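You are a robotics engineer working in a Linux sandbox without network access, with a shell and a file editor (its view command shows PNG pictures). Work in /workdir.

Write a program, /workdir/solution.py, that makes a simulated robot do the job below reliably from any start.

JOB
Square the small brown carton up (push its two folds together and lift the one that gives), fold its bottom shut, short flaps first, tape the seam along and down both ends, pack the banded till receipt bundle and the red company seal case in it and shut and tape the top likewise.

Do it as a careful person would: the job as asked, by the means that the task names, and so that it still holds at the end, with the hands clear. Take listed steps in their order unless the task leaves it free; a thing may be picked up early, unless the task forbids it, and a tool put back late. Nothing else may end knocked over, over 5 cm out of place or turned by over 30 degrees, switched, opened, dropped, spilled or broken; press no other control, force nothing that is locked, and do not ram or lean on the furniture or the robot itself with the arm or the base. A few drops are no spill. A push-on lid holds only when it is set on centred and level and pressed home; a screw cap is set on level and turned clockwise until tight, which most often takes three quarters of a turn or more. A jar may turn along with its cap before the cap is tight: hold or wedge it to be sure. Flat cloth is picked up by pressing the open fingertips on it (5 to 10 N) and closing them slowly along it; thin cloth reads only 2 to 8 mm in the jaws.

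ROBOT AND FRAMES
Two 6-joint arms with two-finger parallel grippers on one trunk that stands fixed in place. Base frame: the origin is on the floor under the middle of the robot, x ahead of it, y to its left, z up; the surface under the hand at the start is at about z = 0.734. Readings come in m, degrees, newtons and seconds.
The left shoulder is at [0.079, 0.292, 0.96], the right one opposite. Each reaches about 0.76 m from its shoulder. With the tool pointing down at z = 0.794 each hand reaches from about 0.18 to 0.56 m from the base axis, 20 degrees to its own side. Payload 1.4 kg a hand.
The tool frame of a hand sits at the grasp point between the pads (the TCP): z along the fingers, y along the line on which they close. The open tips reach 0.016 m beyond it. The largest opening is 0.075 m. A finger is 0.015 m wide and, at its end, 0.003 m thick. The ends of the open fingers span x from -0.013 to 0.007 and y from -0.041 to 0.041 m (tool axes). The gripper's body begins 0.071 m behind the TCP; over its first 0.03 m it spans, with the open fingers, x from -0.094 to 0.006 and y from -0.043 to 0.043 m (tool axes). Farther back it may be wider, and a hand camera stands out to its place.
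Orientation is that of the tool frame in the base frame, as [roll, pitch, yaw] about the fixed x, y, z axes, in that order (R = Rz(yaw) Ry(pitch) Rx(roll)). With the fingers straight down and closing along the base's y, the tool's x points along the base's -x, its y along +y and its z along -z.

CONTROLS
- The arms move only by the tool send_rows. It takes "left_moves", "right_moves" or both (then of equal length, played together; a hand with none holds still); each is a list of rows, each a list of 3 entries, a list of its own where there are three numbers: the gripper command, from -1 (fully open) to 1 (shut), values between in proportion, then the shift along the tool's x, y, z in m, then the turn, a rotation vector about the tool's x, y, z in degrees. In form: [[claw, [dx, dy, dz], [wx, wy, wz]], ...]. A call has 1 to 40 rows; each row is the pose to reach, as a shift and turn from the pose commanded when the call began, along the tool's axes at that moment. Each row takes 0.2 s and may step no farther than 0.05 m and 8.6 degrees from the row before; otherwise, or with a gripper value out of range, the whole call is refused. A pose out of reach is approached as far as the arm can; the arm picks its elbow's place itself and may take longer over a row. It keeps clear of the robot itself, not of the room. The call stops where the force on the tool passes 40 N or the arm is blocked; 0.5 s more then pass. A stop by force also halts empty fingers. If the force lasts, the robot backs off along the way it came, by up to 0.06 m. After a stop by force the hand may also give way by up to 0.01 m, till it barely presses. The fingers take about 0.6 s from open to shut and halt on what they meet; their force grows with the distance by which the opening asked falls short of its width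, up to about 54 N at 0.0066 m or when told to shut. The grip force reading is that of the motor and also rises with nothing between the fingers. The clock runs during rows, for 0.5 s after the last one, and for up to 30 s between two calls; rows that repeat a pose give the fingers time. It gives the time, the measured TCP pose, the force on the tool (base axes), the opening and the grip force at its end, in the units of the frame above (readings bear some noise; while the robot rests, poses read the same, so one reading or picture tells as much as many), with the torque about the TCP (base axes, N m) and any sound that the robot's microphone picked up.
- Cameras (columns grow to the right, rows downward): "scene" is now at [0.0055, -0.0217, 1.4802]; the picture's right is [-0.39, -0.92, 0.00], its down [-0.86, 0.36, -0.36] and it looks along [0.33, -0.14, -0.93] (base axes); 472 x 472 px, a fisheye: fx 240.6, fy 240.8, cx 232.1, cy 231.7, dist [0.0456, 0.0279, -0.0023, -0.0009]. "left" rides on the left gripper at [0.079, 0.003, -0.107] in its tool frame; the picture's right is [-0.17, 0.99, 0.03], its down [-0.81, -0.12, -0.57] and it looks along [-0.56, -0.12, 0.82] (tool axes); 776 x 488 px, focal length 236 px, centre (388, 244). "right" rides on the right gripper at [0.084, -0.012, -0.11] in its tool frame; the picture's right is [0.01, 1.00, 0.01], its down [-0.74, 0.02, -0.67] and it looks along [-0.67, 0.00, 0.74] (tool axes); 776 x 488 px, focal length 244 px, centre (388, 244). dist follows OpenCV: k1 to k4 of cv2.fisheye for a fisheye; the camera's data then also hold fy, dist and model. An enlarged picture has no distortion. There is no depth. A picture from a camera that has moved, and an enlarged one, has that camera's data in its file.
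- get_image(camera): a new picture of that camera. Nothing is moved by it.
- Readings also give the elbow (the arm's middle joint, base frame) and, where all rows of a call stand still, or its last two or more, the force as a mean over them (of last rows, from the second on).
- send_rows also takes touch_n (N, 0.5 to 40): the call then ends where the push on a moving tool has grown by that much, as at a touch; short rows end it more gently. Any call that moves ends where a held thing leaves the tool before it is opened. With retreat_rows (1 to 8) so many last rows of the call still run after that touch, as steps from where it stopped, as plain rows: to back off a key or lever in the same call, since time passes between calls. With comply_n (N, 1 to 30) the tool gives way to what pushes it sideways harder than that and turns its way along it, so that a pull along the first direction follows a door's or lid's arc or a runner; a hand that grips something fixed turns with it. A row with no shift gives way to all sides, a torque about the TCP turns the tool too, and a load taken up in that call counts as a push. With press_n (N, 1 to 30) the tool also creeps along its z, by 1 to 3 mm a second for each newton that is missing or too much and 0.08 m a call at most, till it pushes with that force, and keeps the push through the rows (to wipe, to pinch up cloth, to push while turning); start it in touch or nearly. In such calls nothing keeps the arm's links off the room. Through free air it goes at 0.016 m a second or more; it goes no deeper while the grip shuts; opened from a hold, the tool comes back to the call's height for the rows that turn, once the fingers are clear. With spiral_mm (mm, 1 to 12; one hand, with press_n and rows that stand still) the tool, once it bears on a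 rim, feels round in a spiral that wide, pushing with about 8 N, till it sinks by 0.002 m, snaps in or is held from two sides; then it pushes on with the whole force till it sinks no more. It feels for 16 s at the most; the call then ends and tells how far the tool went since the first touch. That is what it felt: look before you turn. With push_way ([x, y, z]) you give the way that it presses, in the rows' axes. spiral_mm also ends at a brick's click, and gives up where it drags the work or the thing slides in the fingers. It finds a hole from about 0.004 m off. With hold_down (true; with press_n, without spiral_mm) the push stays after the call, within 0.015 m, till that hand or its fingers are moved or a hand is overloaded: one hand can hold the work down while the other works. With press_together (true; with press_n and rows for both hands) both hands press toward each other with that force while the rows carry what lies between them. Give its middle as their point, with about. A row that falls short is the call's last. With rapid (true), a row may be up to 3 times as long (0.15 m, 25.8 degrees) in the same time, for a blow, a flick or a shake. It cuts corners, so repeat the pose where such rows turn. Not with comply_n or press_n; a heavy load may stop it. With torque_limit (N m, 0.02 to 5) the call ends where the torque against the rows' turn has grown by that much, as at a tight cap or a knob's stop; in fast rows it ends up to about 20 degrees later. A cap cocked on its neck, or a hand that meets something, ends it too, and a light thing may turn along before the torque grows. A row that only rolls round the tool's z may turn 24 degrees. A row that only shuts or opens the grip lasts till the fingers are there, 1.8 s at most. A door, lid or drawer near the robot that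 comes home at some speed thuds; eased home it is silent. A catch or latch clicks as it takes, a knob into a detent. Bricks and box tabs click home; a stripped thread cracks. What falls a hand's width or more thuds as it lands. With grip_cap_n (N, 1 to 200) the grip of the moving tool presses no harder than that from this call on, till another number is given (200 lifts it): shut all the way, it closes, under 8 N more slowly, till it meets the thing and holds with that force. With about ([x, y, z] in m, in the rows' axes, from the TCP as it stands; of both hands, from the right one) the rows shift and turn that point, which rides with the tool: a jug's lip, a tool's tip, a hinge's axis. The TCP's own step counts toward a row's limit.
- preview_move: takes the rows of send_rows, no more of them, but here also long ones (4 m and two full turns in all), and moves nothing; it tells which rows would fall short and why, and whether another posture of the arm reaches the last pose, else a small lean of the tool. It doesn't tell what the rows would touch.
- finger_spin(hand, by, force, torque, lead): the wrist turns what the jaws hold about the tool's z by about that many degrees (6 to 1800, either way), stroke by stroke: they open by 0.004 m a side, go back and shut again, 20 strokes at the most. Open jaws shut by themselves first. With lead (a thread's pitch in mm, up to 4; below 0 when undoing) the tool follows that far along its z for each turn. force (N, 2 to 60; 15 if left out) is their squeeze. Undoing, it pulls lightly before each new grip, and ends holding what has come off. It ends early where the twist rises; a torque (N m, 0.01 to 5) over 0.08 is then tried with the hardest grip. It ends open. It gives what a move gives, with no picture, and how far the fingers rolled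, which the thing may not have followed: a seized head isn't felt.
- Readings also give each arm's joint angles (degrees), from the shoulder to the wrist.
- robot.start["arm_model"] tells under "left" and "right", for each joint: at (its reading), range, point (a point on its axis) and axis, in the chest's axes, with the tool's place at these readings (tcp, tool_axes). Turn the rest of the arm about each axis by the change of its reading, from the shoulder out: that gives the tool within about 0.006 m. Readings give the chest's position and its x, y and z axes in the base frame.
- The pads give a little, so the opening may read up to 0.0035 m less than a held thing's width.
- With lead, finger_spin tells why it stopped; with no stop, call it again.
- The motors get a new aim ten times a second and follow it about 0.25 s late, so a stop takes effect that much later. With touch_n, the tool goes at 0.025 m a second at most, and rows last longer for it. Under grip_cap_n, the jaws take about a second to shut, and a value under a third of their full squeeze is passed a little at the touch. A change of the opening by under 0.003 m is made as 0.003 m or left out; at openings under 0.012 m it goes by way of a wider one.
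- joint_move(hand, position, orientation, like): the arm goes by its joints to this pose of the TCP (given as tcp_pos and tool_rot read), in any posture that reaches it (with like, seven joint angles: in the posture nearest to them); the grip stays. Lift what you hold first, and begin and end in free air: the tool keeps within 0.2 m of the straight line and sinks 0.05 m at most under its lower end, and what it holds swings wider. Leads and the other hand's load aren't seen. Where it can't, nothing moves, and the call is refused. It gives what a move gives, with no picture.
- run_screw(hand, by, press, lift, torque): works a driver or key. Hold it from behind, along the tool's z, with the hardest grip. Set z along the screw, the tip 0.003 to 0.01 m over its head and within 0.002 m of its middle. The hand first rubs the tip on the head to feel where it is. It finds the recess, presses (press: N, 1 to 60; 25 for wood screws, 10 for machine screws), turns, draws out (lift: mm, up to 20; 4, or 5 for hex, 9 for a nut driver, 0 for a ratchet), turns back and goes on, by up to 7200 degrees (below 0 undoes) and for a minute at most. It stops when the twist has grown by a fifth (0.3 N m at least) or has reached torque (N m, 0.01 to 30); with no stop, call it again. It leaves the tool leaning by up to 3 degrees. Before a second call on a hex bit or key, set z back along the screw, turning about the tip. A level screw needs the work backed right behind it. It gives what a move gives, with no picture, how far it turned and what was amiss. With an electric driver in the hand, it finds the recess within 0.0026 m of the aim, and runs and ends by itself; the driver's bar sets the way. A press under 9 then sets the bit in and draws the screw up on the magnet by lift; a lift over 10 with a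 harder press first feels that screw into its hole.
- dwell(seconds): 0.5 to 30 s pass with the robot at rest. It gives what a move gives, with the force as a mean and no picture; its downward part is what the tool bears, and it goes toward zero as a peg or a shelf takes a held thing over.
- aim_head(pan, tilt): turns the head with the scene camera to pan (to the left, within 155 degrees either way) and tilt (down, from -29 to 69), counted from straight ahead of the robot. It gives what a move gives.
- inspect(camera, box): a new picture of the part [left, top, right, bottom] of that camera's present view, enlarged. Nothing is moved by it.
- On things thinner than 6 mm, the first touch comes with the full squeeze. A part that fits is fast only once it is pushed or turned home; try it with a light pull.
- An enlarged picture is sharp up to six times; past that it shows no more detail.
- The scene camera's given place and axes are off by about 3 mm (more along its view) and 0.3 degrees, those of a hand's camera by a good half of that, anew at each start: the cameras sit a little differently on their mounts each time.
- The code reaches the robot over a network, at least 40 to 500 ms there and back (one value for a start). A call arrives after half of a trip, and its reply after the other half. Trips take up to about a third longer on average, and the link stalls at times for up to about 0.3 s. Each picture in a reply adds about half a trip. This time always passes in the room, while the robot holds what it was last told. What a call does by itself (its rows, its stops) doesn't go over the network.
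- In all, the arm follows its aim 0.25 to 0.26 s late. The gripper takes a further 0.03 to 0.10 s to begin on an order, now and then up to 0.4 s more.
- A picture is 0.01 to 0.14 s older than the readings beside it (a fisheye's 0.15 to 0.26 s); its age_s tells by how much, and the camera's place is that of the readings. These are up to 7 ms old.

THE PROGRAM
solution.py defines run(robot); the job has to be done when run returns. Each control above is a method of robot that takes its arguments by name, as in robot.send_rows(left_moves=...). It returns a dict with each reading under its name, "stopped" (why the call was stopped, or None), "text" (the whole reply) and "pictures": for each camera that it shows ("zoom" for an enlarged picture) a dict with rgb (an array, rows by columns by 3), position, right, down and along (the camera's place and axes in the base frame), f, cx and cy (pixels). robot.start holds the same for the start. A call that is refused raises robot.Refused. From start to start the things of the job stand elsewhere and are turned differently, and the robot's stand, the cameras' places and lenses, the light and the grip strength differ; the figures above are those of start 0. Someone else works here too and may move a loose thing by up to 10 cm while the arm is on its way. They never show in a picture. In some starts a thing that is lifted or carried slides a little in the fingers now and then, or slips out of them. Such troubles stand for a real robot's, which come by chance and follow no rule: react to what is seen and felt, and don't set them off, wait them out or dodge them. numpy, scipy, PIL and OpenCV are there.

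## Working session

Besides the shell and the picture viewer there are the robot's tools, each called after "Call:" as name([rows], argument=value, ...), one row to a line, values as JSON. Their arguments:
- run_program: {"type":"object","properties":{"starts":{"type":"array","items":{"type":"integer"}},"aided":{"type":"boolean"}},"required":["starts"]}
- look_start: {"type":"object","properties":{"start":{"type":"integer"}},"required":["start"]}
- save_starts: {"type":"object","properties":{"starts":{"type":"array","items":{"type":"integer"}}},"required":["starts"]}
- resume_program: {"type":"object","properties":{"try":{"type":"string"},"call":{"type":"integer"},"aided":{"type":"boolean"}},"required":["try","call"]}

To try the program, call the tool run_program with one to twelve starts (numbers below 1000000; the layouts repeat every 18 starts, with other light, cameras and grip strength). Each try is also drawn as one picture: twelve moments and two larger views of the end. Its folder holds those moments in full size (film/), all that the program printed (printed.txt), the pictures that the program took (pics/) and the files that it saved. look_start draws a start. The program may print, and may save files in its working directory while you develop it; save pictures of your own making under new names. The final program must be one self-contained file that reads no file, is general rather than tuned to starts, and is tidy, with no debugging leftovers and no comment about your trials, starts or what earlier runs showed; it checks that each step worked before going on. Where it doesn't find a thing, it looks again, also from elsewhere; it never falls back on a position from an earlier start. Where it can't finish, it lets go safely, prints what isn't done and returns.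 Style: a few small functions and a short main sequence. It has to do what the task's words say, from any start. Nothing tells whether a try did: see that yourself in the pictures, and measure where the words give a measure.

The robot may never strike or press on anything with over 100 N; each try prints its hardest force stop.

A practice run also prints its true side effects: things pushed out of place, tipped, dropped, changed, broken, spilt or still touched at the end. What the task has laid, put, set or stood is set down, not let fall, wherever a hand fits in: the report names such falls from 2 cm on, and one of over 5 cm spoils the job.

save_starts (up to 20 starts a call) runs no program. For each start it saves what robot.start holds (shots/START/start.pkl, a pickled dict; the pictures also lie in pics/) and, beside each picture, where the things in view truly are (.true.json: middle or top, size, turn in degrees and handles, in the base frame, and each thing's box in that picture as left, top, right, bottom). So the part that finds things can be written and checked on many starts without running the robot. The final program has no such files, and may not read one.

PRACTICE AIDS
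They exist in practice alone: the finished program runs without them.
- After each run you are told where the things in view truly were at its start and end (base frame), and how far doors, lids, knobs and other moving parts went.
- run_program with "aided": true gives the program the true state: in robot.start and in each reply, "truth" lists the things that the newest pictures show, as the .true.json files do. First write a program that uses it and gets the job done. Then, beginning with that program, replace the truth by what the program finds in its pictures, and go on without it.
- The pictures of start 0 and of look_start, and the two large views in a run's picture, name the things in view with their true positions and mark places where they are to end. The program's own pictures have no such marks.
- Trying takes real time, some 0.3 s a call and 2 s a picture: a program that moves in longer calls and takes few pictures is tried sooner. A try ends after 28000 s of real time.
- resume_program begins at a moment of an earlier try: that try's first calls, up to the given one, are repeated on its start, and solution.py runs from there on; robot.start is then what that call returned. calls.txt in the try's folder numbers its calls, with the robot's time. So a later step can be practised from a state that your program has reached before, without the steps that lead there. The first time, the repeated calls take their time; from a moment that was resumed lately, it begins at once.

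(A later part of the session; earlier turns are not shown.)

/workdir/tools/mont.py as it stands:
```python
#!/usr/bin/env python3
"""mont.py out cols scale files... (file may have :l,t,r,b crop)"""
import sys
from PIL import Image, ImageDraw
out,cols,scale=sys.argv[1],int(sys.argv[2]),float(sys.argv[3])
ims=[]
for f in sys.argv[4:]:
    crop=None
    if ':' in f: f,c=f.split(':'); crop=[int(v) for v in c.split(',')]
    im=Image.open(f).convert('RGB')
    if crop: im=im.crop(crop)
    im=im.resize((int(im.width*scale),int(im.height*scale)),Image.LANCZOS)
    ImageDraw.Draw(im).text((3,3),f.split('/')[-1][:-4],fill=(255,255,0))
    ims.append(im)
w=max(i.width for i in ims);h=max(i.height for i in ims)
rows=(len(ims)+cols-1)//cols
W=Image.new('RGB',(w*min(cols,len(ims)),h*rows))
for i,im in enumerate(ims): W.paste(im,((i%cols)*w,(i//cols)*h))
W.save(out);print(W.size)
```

```bash
cd /workdir && wc -l dev/*.py && cat b.sh e.sh z.sh
```

```text
   247 dev/base.py
    18 dev/c1.py
    15 dev/c2.py
    63 dev/dbg.py
    26 dev/dbg2.py
    66 dev/dbg3.py
    15 dev/e1.py
    25 dev/e10.py
    33 dev/e11.py
    36 dev/e12.py
    28 dev/e13.py
    29 dev/e14.py
    21 dev/e15.py
    28 dev/e16.py
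    23 dev/e17.py
    18 dev/e18.py
    22 dev/e19.py
    41 dev/e2.py
    27 dev/e20.py
    24 dev/e3.py
    30 dev/e4.py
    29 dev/e5.py
    25 dev/e6.py
    19 dev/e7.py
    27 dev/e8.py
    29 dev/e9.py
   354 dev/eye.py
   264 dev/eye_old.py
   258 dev/geo.py
   220 dev/geo_old.py
    11 dev/gunlib.py
   143 dev/job.py
   259 dev/moves.py
    96 dev/plan.py
     3 dev/t1.py
  2572 total
#!/bin/bash
# b.sh part1 part2 ... : concatenates dev parts into solution.py
cd /workdir; : > solution.py; for p in "$@"; do cat dev/$p.py >> solution.py; echo >> solution.py; done; python3 -c "import solution"
#!/bin/bash
# e.sh part <<EOF python using put()/rep() EOF : edit, then build with the test part
cd /workdir; (echo "import sys; sys.path+=['tools']; from sub import *"; cat) | python3 - && ./b.sh geo eye moves plan job dbg3 ${1:-t1}
#!/bin/bash
# z.sh cols scale lastN [run-dir] : montage of the last N zoom pictures of the latest run
cd /workdir; d=${4:-$(ls -dt runs/*/ | head -1)}; tools/mont.py /tmp/m.png $1 $2 $(ls -v $d/pics/*zoom.png | tail -n $3)
```

```bash
cd /workdir && cat dev/geo.py
```

```text
"""Erects a flat carton, tapes its bottom, packs two things into it and tapes its top."""
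from collections import namedtuple
from itertools import combinations, pairwise, product

import cv2
import numpy as np
from scipy.spatial.transform import Rotation

X, Y, Z = np.eye(3)
SIDES = ('left', 'right')
WIDE, TIP = 0.075, 0.016


class Trouble(Exception):
    """A step has not worked."""


# ---------------------------------------------------------------- poses

def unit(v):
    return np.asarray(v, float) / np.linalg.norm(v)


def rot(axis, deg):
    return cv2.Rodrigues(unit(axis) * np.radians(deg))[0]


def rotvec(R):
    return np.degrees(Rotation.from_matrix(R).as_rotvec())


def pose(p=(0, 0, 0), R=np.eye(3)):
    T = np.eye(4)
    T[:3, :3], T[:3, 3] = R, p
    return T


def nudge(d):
    """The pose of a shift in mm and a turn in degrees."""
    return pose(np.divide(d[:3], 1000), cv2.Rodrigues(np.radians(d[3:]))[0])


def axes(z, x):
    z = unit(z)
    x = unit(x - z * np.dot(x, z))
    return np.column_stack([x, np.cross(z, x), z])


def inv(T):
    return pose(-T[:3, :3].T @ T[:3, 3], T[:3, :3].T)


def at(T, p):
    return np.asarray(p, float) @ T[:3, :3].T + T[:3, 3]


def shifted(T, d):
    return pose(T[:3, 3] + d, T[:3, :3])


def above(T, height):
    return shifted(T, Z * height)


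def backed(T, distance):
    return T @ pose(-Z * distance)


def blend(A, B, t):
    turn = np.radians(rotvec(A[:3, :3].T @ B[:3, :3]))
    return pose(A[:3, 3] + t * (B[:3, 3] - A[:3, 3]), A[:3, :3] @ cv2.Rodrigues(t * turn)[0])


def gap(A, B):
    return np.linalg.norm(A[:3, 3] - B[:3, 3]), np.linalg.norm(rotvec(A[:3, :3].T @ B[:3, :3]))


def hand(point, away, pitch=0, lean=0):
    """The fingertips on a point, the camera opposite to `away`: pitched toward that way, then leaned about it."""
    R = rot(away, lean) @ rot(np.cross(away, Z), pitch) @ axes(-Z, -away)
    return pose(point - R[:, 2] * TIP, R)


# ---------------------------------------------------------------- arms

BASE = {'left': np.array([0.06, 0.3, 0.96]), 'right': np.array([0.06, -0.3, 0.96])}
LIMITS = np.array([[-148, 148], [-88, 118], [2, 175], [-88, 88], [-88, 88], [-118, 118]], float)
UPPER, FORE, BEND, WRIST, HAND = 0.264, 0.2523, 13.76, 0.074, np.array([0.0445, 0, 0.166])
STIFFNESS = np.array([80, 80, 80, 10, 10, 10])
LAG, SAG, PLAY = np.array([0.62, 1.37, 0.98, 0.7, 1.0, 0.75]), np.array([0, 0.15, 0.15, 0.25, 0, 0]), 0.19
PARKED = {'left': np.array([60, -10, 100, 80, 0, 0.]), 'right': np.array([-70, -10, 100, 80, 0, 0.])}


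def joints(side, T):
    """Joint angles (pan, shoulder, elbow, pitch, yaw, roll) and the stretch, 1 at the end of the reach."""
    R = T[:3, :3]
    w = T[:3, 3] - R @ HAND - BASE[side]
    pan = np.arctan2(w[1], w[0])
    out, across = np.array([np.cos(pan), np.sin(pan), 0]), np.array([-np.sin(pan), np.cos(pan), 0])
    pitch, yaw = np.arctan2(R[:, 2] @ out, R[2, 2]) % (2 * np.pi), np.arcsin(np.clip(R[:, 2] @ across, -1, 1))
    unrolled = out * np.cos(pitch) - Z * np.sin(pitch)
    roll = np.arctan2(-unrolled @ R[:, 1], unrolled @ R[:, 0])
    r, h = w @ out - 0.02 - WRIST * np.sin(pitch), w[2] - WRIST * np.cos(pitch)
    elbow = np.arccos(np.clip((r * r + h * h - UPPER ** 2 - FORE ** 2) / (2 * UPPER * FORE), -1, 1))
    shoulder = np.arctan2(r, h) - np.arctan2(FORE * np.sin(elbow), UPPER + FORE * np.cos(elbow))
    q = np.degrees([pan, shoulder, elbow, pitch - shoulder - elbow, yaw, roll]) + [0, 0, BEND, -BEND, 0, 0]
    return q, np.hypot(r, h) / (UPPER + FORE)


def tool(side, q):
    """The pose of the tool at these joint angles."""
    slopes = np.radians([q[1], q[1] + q[2] - BEND, q[1] + q[2] + q[3]])
    lengths, pan = np.array([UPPER, FORE, WRIST]), rot(Z, q[0])
    R = pan @ rot(Y, q[1] + q[2] + q[3]) @ rot(X, -q[4]) @ rot(Z, q[5])
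    return pose(BASE[side] + pan @ [0.02 + lengths @ np.sin(slopes), 0, lengths @ np.cos(slopes)] + R @ HAND, R)


def margin(side, T):
    """Degrees left to the nearest joint limit, or their like to the robot's own body; below 0 out of reach."""
    q, stretch = joints(side, T)
    beyond = np.maximum(abs(at(T, [[0, 0, 0], [0.084, 0, -0.122], -HAND])) - [0.14, 0.38, 0.9], 0)
    body = (np.linalg.norm(beyond, axis=1) - [0.04, 0.035, 0.065]).min()
    return min((q - LIMITS[:, 0]).min(), (LIMITS[:, 1] - q).min(), (0.975 - stretch) * 250, body * 400)


def levers(side, q, point):
    """How a point of the tool moves with each joint, in metres a radian."""
    return (np.array([at(tool(side, q + d), point) for d in np.eye(6)]) - at(tool(side, q), point)) / np.radians(1)


def loaded(side, T, force, point=(0, 0, TIP)):
    """The pose to ask for, so that the soft arm stands at T while this point of the tool pushes with the force."""
    q, stretch = joints(side, T)
    if stretch >= 1 or not np.any(force):
        return T
    return tool(side, q + np.degrees(levers(side, q, point) @ force / STIFFNESS))


def ease(side, way):
    return min(margin(side, T) for T in way)


def easiest_of(side, choices, way):
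    """The first choice whose way lies well within reach, else the best."""
    tried = []
    for choice in choices:
        tried.append((ease(side, way(choice)), choice))
        if tried[-1][0] > 10:
            break
    return max(tried, key=lambda t: t[0])[1]


def easiest(side, ways):
    return easiest_of(side, ways, list)


class Rig:
    """Both arms. Poses are true ones: the joints' errors and their friction are made up for."""

    def __init__(self, robot):
        self.robot, self.last, self.heard = robot, robot.dwell(seconds=0.5), ''
        self.error = {s: np.zeros(9) for s in SIDES}
        self.lead = {s: np.zeros(6) for s in SIDES}
        self.jaws = {s: WIDE for s in SIDES}
        self.sent, self.goal = {}, {}
        for side in SIDES:
            self.restart(side)

    def reading(self, side):
        R = Rotation.from_euler('xyz', self.last[side + '_tool_rot'], degrees=True).as_matrix()
        return pose(self.last[side + '_tcp_pos'], R)

    def angles(self, side):
        """The joint angles with the gears' play, which the hand's weight or the last move has taken up."""
        q = joints(side, self.reading(side))[0]
        wrist = np.tanh(levers(side, q, [-0.035, 0, -0.105])[3:, 2] / 0.012)
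        return q - PLAY * np.r_[self.lead[side][0] / LAG[0], 0, 0, wrist]

    def where(self, side, angles=None):
        angles = self.angles(side) if angles is None else angles
        return shifted(tool(side, angles + self.error[side][:6]), self.error[side][6:])

    def opening(self, side):
        return self.last[side + '_opening']

    def tips_apart(self, distance):
        return gap(*(backed(self.where(side), -TIP) for side in SIDES))[0] > distance

    def restart(self, side):
        """Makes the commanded pose a known one."""
        self.sent[side] = self.reading(side)
        try:
            self.last = self.robot.joint_move(hand=side, position=self.last[side + '_tcp_pos'],
                                              orientation=self.last[side + '_tool_rot'])
        except self.robot.Refused:
            pass
        self.goal[side], self.lead[side] = self.where(side), np.zeros(6)

    def row(self, side, T):
        old, new = (joints(side, shifted(U, -self.error[side][6:]))[0] for U in (self.goal[side], T))
        self.goal[side], self.lead[side] = T, np.clip(self.lead[side] + 3 * (new - old), -LAG, LAG)
        return tool(side, np.clip(new - self.error[side][:6] + self.lead[side] - SAG, *(LIMITS + [0.5, -0.5]).T))

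    def send(self, aims):
        steps = {s: [inv(self.sent[s]) @ aim[s] for aim in aims] for s in aims[0]}
        rows = {s + '_moves': [[1 - 2 * self.jaws[s] / WIDE, D[:3, 3].tolist(), rotvec(D[:3, :3]).tolist()]
                               for D in steps[s]] for s in steps}
        self.last = self.robot.send_rows(**rows)
        self.sent.update(aims[-1])
        lines = self.last['text'].split('\n')
        self.heard += ' '.join(line for line in lines if line.startswith('heard'))
        trouble = self.last['stopped'] or next((line for line in lines if 'short by' in line), None)
        if trouble:
            for side in steps:
                self.restart(side)
            raise Trouble(trouble)

    def move(self, left=None, right=None, speed=0.15, spin=30):
        """Takes one hand or both through poses; lists of equal length are played together."""
        ways = {s: list(np.reshape(w, (-1, 4, 4))) for s, w in zip(SIDES, (left, right)) if w is not None}
        if min(ease(s, w) for s, w in ways.items()) < -6:
            raise Trouble('a place is out of reach')
        ways = {s: [self.goal[s], *w, w[-1]] for s, w in ways.items()}
        aims = [{s: self.sent[s] for s in ways}]
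        for i in range(min(map(len, ways.values())) - 1):
            count = int(np.max([np.divide(gap(*w[i:i + 2]), (speed / 5, spin / 5)) for w in ways.values()])) + 1
            for t in np.arange(1, count + 1) / count:
                old, new = aims[-1], {s: self.row(s, blend(*w[i:i + 2], t)) for s, w in ways.items()}
                parts = int(np.max([np.divide(gap(old[s], new[s]), (0.049, 8.4)) for s in ways])) + 1
                aims += [{s: blend(old[s], new[s], (k + 1) / parts) for s in ways} for k in range(parts)]
        for first in range(1, len(aims), 40):
            self.send(aims[first:first + 40])

    def swing(self, left=None, right=None):
        """Takes one hand or both to a pose by the joints."""
        ends = {s: (joints(s, self.goal[s])[0], joints(s, T)[0]) for s, T in zip(SIDES, (left, right)) if T is not None}
        self.move(**{s: [tool(s, q) for q in np.linspace(*ends[s], 9)[1:]] for s in ends}, speed=0.22, spin=40)

    def grip(self, **widths):
        """Sets the jaws. Letting a thing go may end the call early, so it is then sent again."""
        self.jaws.update(widths)
        for _ in range(2):
            try:
                return self.send([{s: self.sent[s] for s in widths}] * 3)
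            except Trouble:
                pass

    def take(self, **widths):
        self.grip(**dict.fromkeys(widths, 0))
        self.check_hold(**widths)

    def check_hold(self, **widths):
        for side, width in widths.items():
            if not max(width - 0.009, 0.0005) < self.opening(side) < width + 0.008:
                raise Trouble(f'the {side} hand does not hold what it should')

    def park(self, *sides):
        self.swing(**{s: tool(s, PARKED[s]) for s in sides or SIDES})
```

```bash
cd /workdir && cat dev/eye.py
```

```text
# ---------------------------------------------------------------- shapes

LONG, SHORT, CARD, FLAP, TOP = 0.21, 0.15, 0.0037, 0.0765, 0.053
FRONT, RIGHT, BACK, LEFT = range(4)
HINGES, INWARD = (0.0505, 0.0468, 0.0505, 0.0468), (-1, -1, 1, 1)
ROLLER = np.array([0.1415, -0.051, 0.029])

# The middle of a thing, the height that it rests on and its turn. A carton stands at tip 0 and lies at tip 90;
# skew is the angle between its walls; the rest are the angles of its upper (or near) flaps and of the others.
Carton = namedtuple('Carton', 'x y z yaw tip skew front right back left under', defaults=(90, 2, 0, 0, 0, 0, 0))
Item = namedtuple('Item', 'x y z yaw length width height')
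Gun = namedtuple('Gun', 'x y z yaw')


def ground(thing):
    return pose(thing[:3], rot(Z, thing.yaw))


def between(a, b, t):
    return type(a)(*np.add(a, t * np.subtract(b, a)))


def placed(thing, place, **changes):
    return thing._make(place[:4] + thing[4:])._replace(**changes)


def block(corner, *edges):
    return corner + np.array(list(product((0, 1), repeat=3))) @ np.array(edges)


def middle(carton):
    """The pose of the carton's middle: x runs along its seams, z toward its upper flaps."""
    tip, skew, under = np.radians([carton.tip, carton.skew, carton.under])
    height = (CARD + SHORT / 2 * np.sin(skew)) * abs(np.sin(tip)) + (TOP + 0.074 * np.cos(under)) * np.cos(tip)
    return ground(carton) @ pose(Z * height, rot(X, carton.tip))


def hinge(carton, flap):
    """The pose of the middle of a flap's crease, with x along it."""
    R, sign = rot(Z, carton.skew), INWARD[flap]
    wall = pose(-X * sign * LONG / 2, R) if flap % 2 else pose(R[:, 0] * sign * SHORT / 2)
    return middle(carton) @ wall @ pose([0, sign * CARD / 2, HINGES[flap]])


def carton_shape(carton):
    pieces = []
    for flap, (width, half, angle) in enumerate(zip((LONG, SHORT) * 2, HINGES, carton[6:10])):
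        T, panel = hinge(carton, flap), block([-0.5, -CARD / 2, 0], X, Y * CARD, Z)
        pieces.append(at(T, panel * [width + 0.003, 1, -2 * half]))
        for drop, turn in ((0, angle), (2 * half, 180 - carton.under)):
            pieces.append(at(T @ pose(-Z * drop, rot(X, INWARD[flap] * turn)), panel * [width - 0.004, 1, FLAP]))
    return pieces


def shape(thing):
    """The corners of the convex pieces that make up a thing."""
    if isinstance(thing, Carton):
        return carton_shape(thing)
    if isinstance(thing, Item):
        return [at(ground(thing), block([-0.5, -0.5, 0], X, Y, Z) * thing[4:])]
    roll = [[0.036 + 0.054 * np.cos(a), 0.008 + 0.054 * np.sin(a), z]
            for a in np.radians(range(0, 360, 15)) for z in (0.005, 0.053)]
    handle = block([-0.1535, -0.029, 0.016], X * 0.12, Y * 0.022, Z * 0.026)
    return [at(ground(thing), roll), at(ground(thing), handle)]


# ---------------------------------------------------------------- pictures

CELL = 0.004
GRID = np.stack(np.meshgrid(np.arange(0.0, 0.95, CELL), np.arange(-0.95, 0.65, CELL), indexing='ij'), -1)


def camera_pose(picture):
    return pose(picture['position'], np.column_stack([picture[k] for k in ('right', 'down', 'along')]))


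def project(picture, points):
    x, y, z = np.moveaxis(at(inv(picture['pose']), points), -1, 0)
    scale = 1 / np.maximum(z, 0.01)
    if picture.get('model') == 'fisheye':
        angle = np.arctan2(np.hypot(x, y), z)
        scale = angle * np.polyval([*picture['dist'][::-1], 1], angle ** 2) / (np.hypot(x, y) + 1e-9)
    return np.stack([picture['cx'] - 0.5 + picture['f'] * scale * x,
                     picture['cy'] - 0.5 + picture.get('fy', picture['f']) * scale * y], -1)


def sample(image, pixels):
    return cv2.remap(image, pixels.astype(np.float32), None, cv2.INTER_LINEAR)


def white_of(picture):
    pixels = picture['rgb'].reshape(-1, 3)
    least = pixels.min(1)
    return np.median(pixels[least >= np.percentile(least, 95)], 0)


def tints(picture):
    """Per pixel: how much redder than green, how much greener than blue, how bright."""
    rgb = cv2.GaussianBlur((picture['rgb'] / picture['white']).astype(np.float32), (0, 0), 0.7)
    r, g, b = np.moveaxis(np.log(rgb + 0.04), -1, 0)
    return r - g, g - b, rgb.mean(-1)


def all_of(*tests):
    return np.float32(np.clip(0.5 + np.min(tests, 0) / 0.16, 0, 1))


def brown(picture):
    red, yellow, _ = tints(picture)
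    return all_of(red + 0.05, yellow - 0.15, yellow - red + 0.1)


def green(picture):
    red, yellow, _ = tints(picture)
    return all_of(-red - 0.08, yellow + 0.05)


def fiery(picture):
    return all_of(tints(picture)[0] - 0.27)


def pale(picture):
    red, yellow, light = tints(picture)
    return all_of(0.22 - red, 0.3 - yellow, light - 0.4, np.maximum(red + 0.1, light - 0.7))


def deep_red(picture):
    red = tints(picture)[0]
    return all_of((red - np.median(np.append(red[red > 0.5], 0.5)) - 0.3) / 2)


def silhouette(size, pixel_sets):
    mask = np.zeros(size[:2], np.uint8)
    for pixels in pixel_sets:
        cv2.fillConvexPoly(mask, cv2.convexHull(np.round(pixels).astype(np.int32)), 1)
    return mask


def from_above(picture, image, level):
    return sample(image, project(picture, np.dstack([GRID, np.full(GRID.shape[:2], level)])))


def cells(points):
    return (points[..., :2] - GRID[0, 0])[..., ::-1] / CELL


def shadows(picture, thing):
    """The cells of the table that the corners of a thing hide from the camera."""
    eye = picture['pose'][:3, 3]
    return [cells(eye + (p - eye) * (thing.z - eye[2]) / (p[:, 2:] - eye[2])) for p in shape(thing)]


def search(picture, colour, guess, turns, span):
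    """The thing, turned and moved by about the span at most, to where on the table it covers its colour best."""
    seen, height, found = from_above(picture, colour(picture), guess.z), picture['pose'][2, 3], []
    seen *= cv2.dilate(table_top(picture, guess.z)[0], np.ones((41, 41)))
    seen *= np.clip(2 - np.linalg.norm(GRID - guess[:2], axis=-1) / span, 0, 1)
    for turn in turns:
        thing = guess._replace(yaw=guess.yaw + turn)
        pieces = shadows(picture, thing)
        corner = np.vstack(pieces).min(0) - 5
        mask = silhouette((np.vstack(pieces).max(0) - corner + 6).astype(int)[::-1], [p - corner for p in pieces])
        pattern = (2.0 * mask - cv2.dilate(mask, np.ones((9, 9)))).astype(np.float32)
        _, score, _, spot = cv2.minMaxLoc(cv2.matchTemplate(seen, pattern, cv2.TM_CCORR))
        dy, dx = (spot - corner) * CELL * (height - np.vstack(shape(thing))[:, 2].mean()) / (height - thing.z)
        found.append((score / mask.sum(), thing._replace(x=thing.x + dx, y=thing.y + dy)))
    return max(found)[1]


def table_top(picture, level):
    """The cells of the whole table top, and those where it is bare."""
    bare = cv2.morphologyEx(np.uint8(from_above(picture, green(picture), level) > 0.5), cv2.MORPH_OPEN, np.ones((3, 3)))
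    parts = cv2.connectedComponents(bare)[1]
    sizes = np.bincount(parts[parts > 0], minlength=1)
    large = np.argwhere(sizes[parts] > sizes.max() / 5)
    if not len(large):
        raise Trouble('the table is not in view')
    return silhouette(bare.shape, [large[:, ::-1]]), bare


def outline(picture, pieces):
    """Points on the rim of the shape as it is seen: weights of its corners, and outward normals."""
    pixels = [project(picture, piece) for piece in pieces]
    mask, corners, first = silhouette(picture['rgb'].shape, pixels), np.vstack(pixels), 0
    pick, weights, normals = np.eye(len(corners)), [], []
    for piece in pixels:
        ring = first + cv2.convexHull(piece.astype(np.float32), returnPoints=False)[:, 0]
        first += len(piece)
        for a, b in zip(ring, np.roll(ring, -1)):
            edge = corners[b] - corners[a]
            count = min(int(np.hypot(*edge) / 6 + 0.3), 100)
            weights += [pick[a] + (pick[b] - pick[a]) * (k + 0.5) / count for k in range(count)]
            normals += [unit(edge[::-1] * [1, -1] + 1e-9)] * count
    weights, normals = np.array(weights), np.array(normals)
    outer = sample(1 - mask, (weights @ corners + 2 * normals)[None])[0] > 0
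    return weights[outer], normals[outer]


def edges(picture, seen, pieces, reach):
    """Where the colour ends, near each point of the shape's rim that shows such an end."""
    weights, normals = outline(picture, pieces)
    points, steps = project(picture, weights @ np.vstack(pieces)), np.arange(-reach - 4, reach + 5)
    profile = sample(seen, points[:, None] + normals[:, None] * steps[:, None])
    last = np.clip(np.cumsum(profile - 0.5, 1).argmax(1), 3, len(steps) - 5)
    near = np.take_along_axis(profile, last[:, None] + np.arange(-3, 5), 1)
    clear = near[:, :3].mean(1) - near[:, -3:].mean(1) > 0.4
    offsets = steps[last] - 1.5 + near[:, 2:6].sum(1)
    return weights[clear], normals[clear], (points + normals * offsets[:, None])[clear], len(points)


def refine(scene, colour, guess, spread, reaches, more=lambda views: []):
    """Fits numbers, within about their spread of the guess, till the rim of the pieces lies on that of the colour
    in all views; scene(numbers) gives the views and the pieces. Also gives the share of the rim that then does."""
    def errors(x):
        views, pieces = scene(x)
        return np.concatenate([*(((project(view, weights @ np.vstack(pieces)) - targets) * normals).sum(1)
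                                 for view, (weights, normals, targets, _) in zip(views, found)), more(views)])

    x, seen = np.array(guess, float), [colour(view) for view in scene(guess)[0]]
    free = np.flatnonzero(spread)
    steps = np.diag(spread)[free]
    for reach in reaches:
        views, pieces = scene(x)
        found = [edges(view, s, pieces, reach) for view, s in zip(views, seen)]
        miss, change = errors(x), np.zeros(len(free))
        slope = np.array([errors(x + step / 100) - miss for step in steps]) * 100
        for _ in range(10):
            trust = slope * 0.1 / (1 + ((miss + change @ slope) * 5 / reach) ** 2)
            change = -np.linalg.solve(trust @ slope.T + np.eye(len(free)), trust @ miss + (x - guess)[free] / steps.sum(1))
        x += change @ steps
    return x, (abs(errors(x)[:sum(len(f[0]) for f in found)]) < 3).sum() / max(1, sum(f[3] for f in found))


def leeway(thing):
    """How far each number of a thing may be off."""
    spread = [0.03, 0.03, 0, 12]
    if isinstance(thing, Carton):
        return spread + [0, 15 * (thing.skew > 5 and not thing.under)] + [8 * (thing.tip == 0)] * 4 + [0]
    return spread + [0.006, 0.003, 0.002] * isinstance(thing, Item)


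def fit(picture, colour, guess):
    """The share of the thing's rim that is seen in the picture, and the thing as it lies there."""
    def scene(x):
        return [picture], shape(guess._make(x))

    x, share = refine(scene, colour, np.array(guess), leeway(guess), (60, 45, 30, 20, 12, 8, 6))
    return share, guess._make(x)


def like_spots(pictures):
    """Spots that two pictures show alike: the numbers of the two pictures, and the ray to the spot in each."""
    marks = [cv2.SIFT_create(1500).detectAndCompute(p['rgb'], None) for p in pictures]
    rays = [[unit([k.pt[0] + 0.25 - p['cx'], k.pt[1] + 0.25 - p['cy'], p['f']]) for k in keys]
            for p, (keys, _) in zip(pictures, marks)]
    spots = [((i, j), (rays[i][best.queryIdx], rays[j][best.trainIdx]))
             for i, j in combinations(range(len(pictures)), 2)
             for best, second in cv2.BFMatcher().knnMatch(marks[i][1], marks[j][1], k=2)
             if best.distance < 0.7 * second.distance]
    pairs, rays = map(np.array, zip(*spots))
    off_the_hand = np.linalg.norm(rays[:, 0] - rays[:, 1], axis=1) > 0.02
    return pairs[off_the_hand], rays[off_the_hand]


def ray_misses(views, pairs, rays):
    """By how much the two rays to each spot miss each other, in thirds of a pixel."""
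    poses = np.array([view['pose'] for view in views])[pairs]
    rays = np.einsum('nkij,nkj->nki', poses[..., :3, :3], rays)
    normals = np.cross(poses[:, :1, :3, 3] - poses[:, 1:, :3, 3], rays)
    return 720 * (normals[:, 0] * rays[:, 1]).sum(1) / (np.linalg.norm(normals, axis=(1, 2)) + 1e-9)


class Eye:
    """The three cameras, with their poses corrected."""

    def __init__(self, rig):
        self.rig, self.robot = rig, rig.robot
        self.robot.aim_head(pan=-15, tilt=60)
        rig.last = self.robot.dwell(seconds=1)
        self.wide = {name: self.robot.get_image(camera=name)['pictures'][name] for name in ('scene', *SIDES)}
        self.mount = {s: inv(rig.reading(s)) @ camera_pose(self.wide[s]) for s in SIDES}
        self.white = {name: white_of(picture) for name, picture in self.wide.items()}
        self.error = {name: np.zeros(6) for name in self.wide}

    def corrected(self, picture):
        name = picture['name']
        T = self.rig.where(name, picture['angles']) @ self.mount[name] if name in SIDES else camera_pose(picture)
        error = nudge(self.error[name])
        T = T @ error if name in SIDES else pose(T[:3, 3]) @ error @ pose(R=T[:3, :3])
        return dict(picture, pose=T, white=self.white[name])

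    def picture(self, name='scene'):
        self.rig.last = self.robot.dwell(seconds=0.5)
        picture = self.robot.get_image(camera=name)['pictures'][name]
        return self.corrected(dict(picture, name=name, angles=name in SIDES and self.rig.angles(name)))

    def zoom(self, *things):
        wide = self.wide['scene']
        pixels = project(dict(wide, pose=camera_pose(wide)), np.vstack(sum(map(shape, things), [])))
        half = max(np.ptp(pixels, axis=0).max() * 0.56 + 8, 45)
        centre = np.clip((pixels.min(0) + pixels.max(0)) / 2, half, len(wide['rgb']) - 1 - half)
        reply = self.robot.inspect(camera='scene', box=[int(v) for v in (*(centre - half), *(centre + half))])
        return self.corrected(dict(reply['pictures']['zoom'], name='scene'))

    def find(self, colour, guesses, turns, span):
        """The likeliest of the guesses, fitted to the thing as it is now. Where none fits, the table is searched."""
        for _ in range(3):
            picture = self.zoom(*guesses)
            share, thing = max(fit(picture, colour, guess) for guess in guesses)
            note('find', picture, colour, guesses, thing, share)
            if share > 0.6:
                return thing
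            wide = self.picture()
            guesses = [search(wide, colour, guess, turns, span) for guess in guesses]
        raise Trouble(f'the {type(thing).__name__.lower()} is not to be seen as it should be')

    def balance(self, pictures, carton):
        """Sets each camera's white by the colour of the card."""
        for name in self.white:
            card = [p['rgb'][silhouette(p['rgb'].shape, [project(p, q) for q in shape(carton)]) > 0]
                    for p in pictures if p['name'] == name]
            self.white[name] = np.median(np.vstack(card), 0) / [0.88, 0.76, 0.53]

    def outlooks(self, side, carton, count=8):
        """Postures, as unlike as may be, from which a hand's camera sees the flat carton."""
        choices, corners = [], np.vstack(shape(carton))
        for ahead, aside, roll, distance in product((-0.2, 0.15, 0.5, 1), (-1.5, -1, -0.5, 0, 0.5, 1),
                                                    range(60, 301, 30), (0.26, 0.31, 0.38)):
            R = axes([ahead, aside, -1], rot(Z, roll) @ X)
            view = R @ unit([-0.45, 0, 1])
            T = pose(carton[:3] - view * distance - R @ self.mount[side][:3, 3], R)
            pixels = project(dict(self.wide[side], pose=T @ self.mount[side]), corners)
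            if view[2] < -0.5 and (pixels > 0).all(1).mean() > 0.85 and margin(side, T) > 10 and T[2, 3] > carton.z + 0.12:
                choices.append(joints(side, T)[0])
        chosen = [PARKED[side]]
        while len(chosen) <= min(count, len(choices)):
            chosen.append(max(choices, key=lambda q: np.linalg.norm(q - np.array(chosen), axis=1).min()))
        return [tool(side, q) for q in sorted(chosen[1:], key=lambda q: q[5])]

    def calibrate(self, pictures, carton):
        """Finds the errors of the arms and cameras, and the table's height, from pictures of the flat carton."""
        def scene(x):
            self.rig.error.update(left=x[4:13], right=x[13:22])
            self.error.update(left=x[22:28], right=x[28:34], scene=x[34:40])
            return [self.corrected(p) for p in pictures], shape(Carton(*x[:4]))

        self.balance(pictures, carton)
        spots, arm = like_spots(pictures), [3] * 6 + [0.008, 0.005, 0.004]
        spread = np.r_[0.02, 0.02, 0.012, 5, arm, arm, np.repeat([1.2, 0.12, 1.2, 0.12, 2.5, 0.25], 3)]
        x, share = refine(scene, brown, np.r_[carton[:4], np.zeros(36)], spread, (70, 50, 30, 14, 8, 5),
                          lambda views: ray_misses(views, *spots))
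        scene(x)
        return Carton(*x[:4]), share
```

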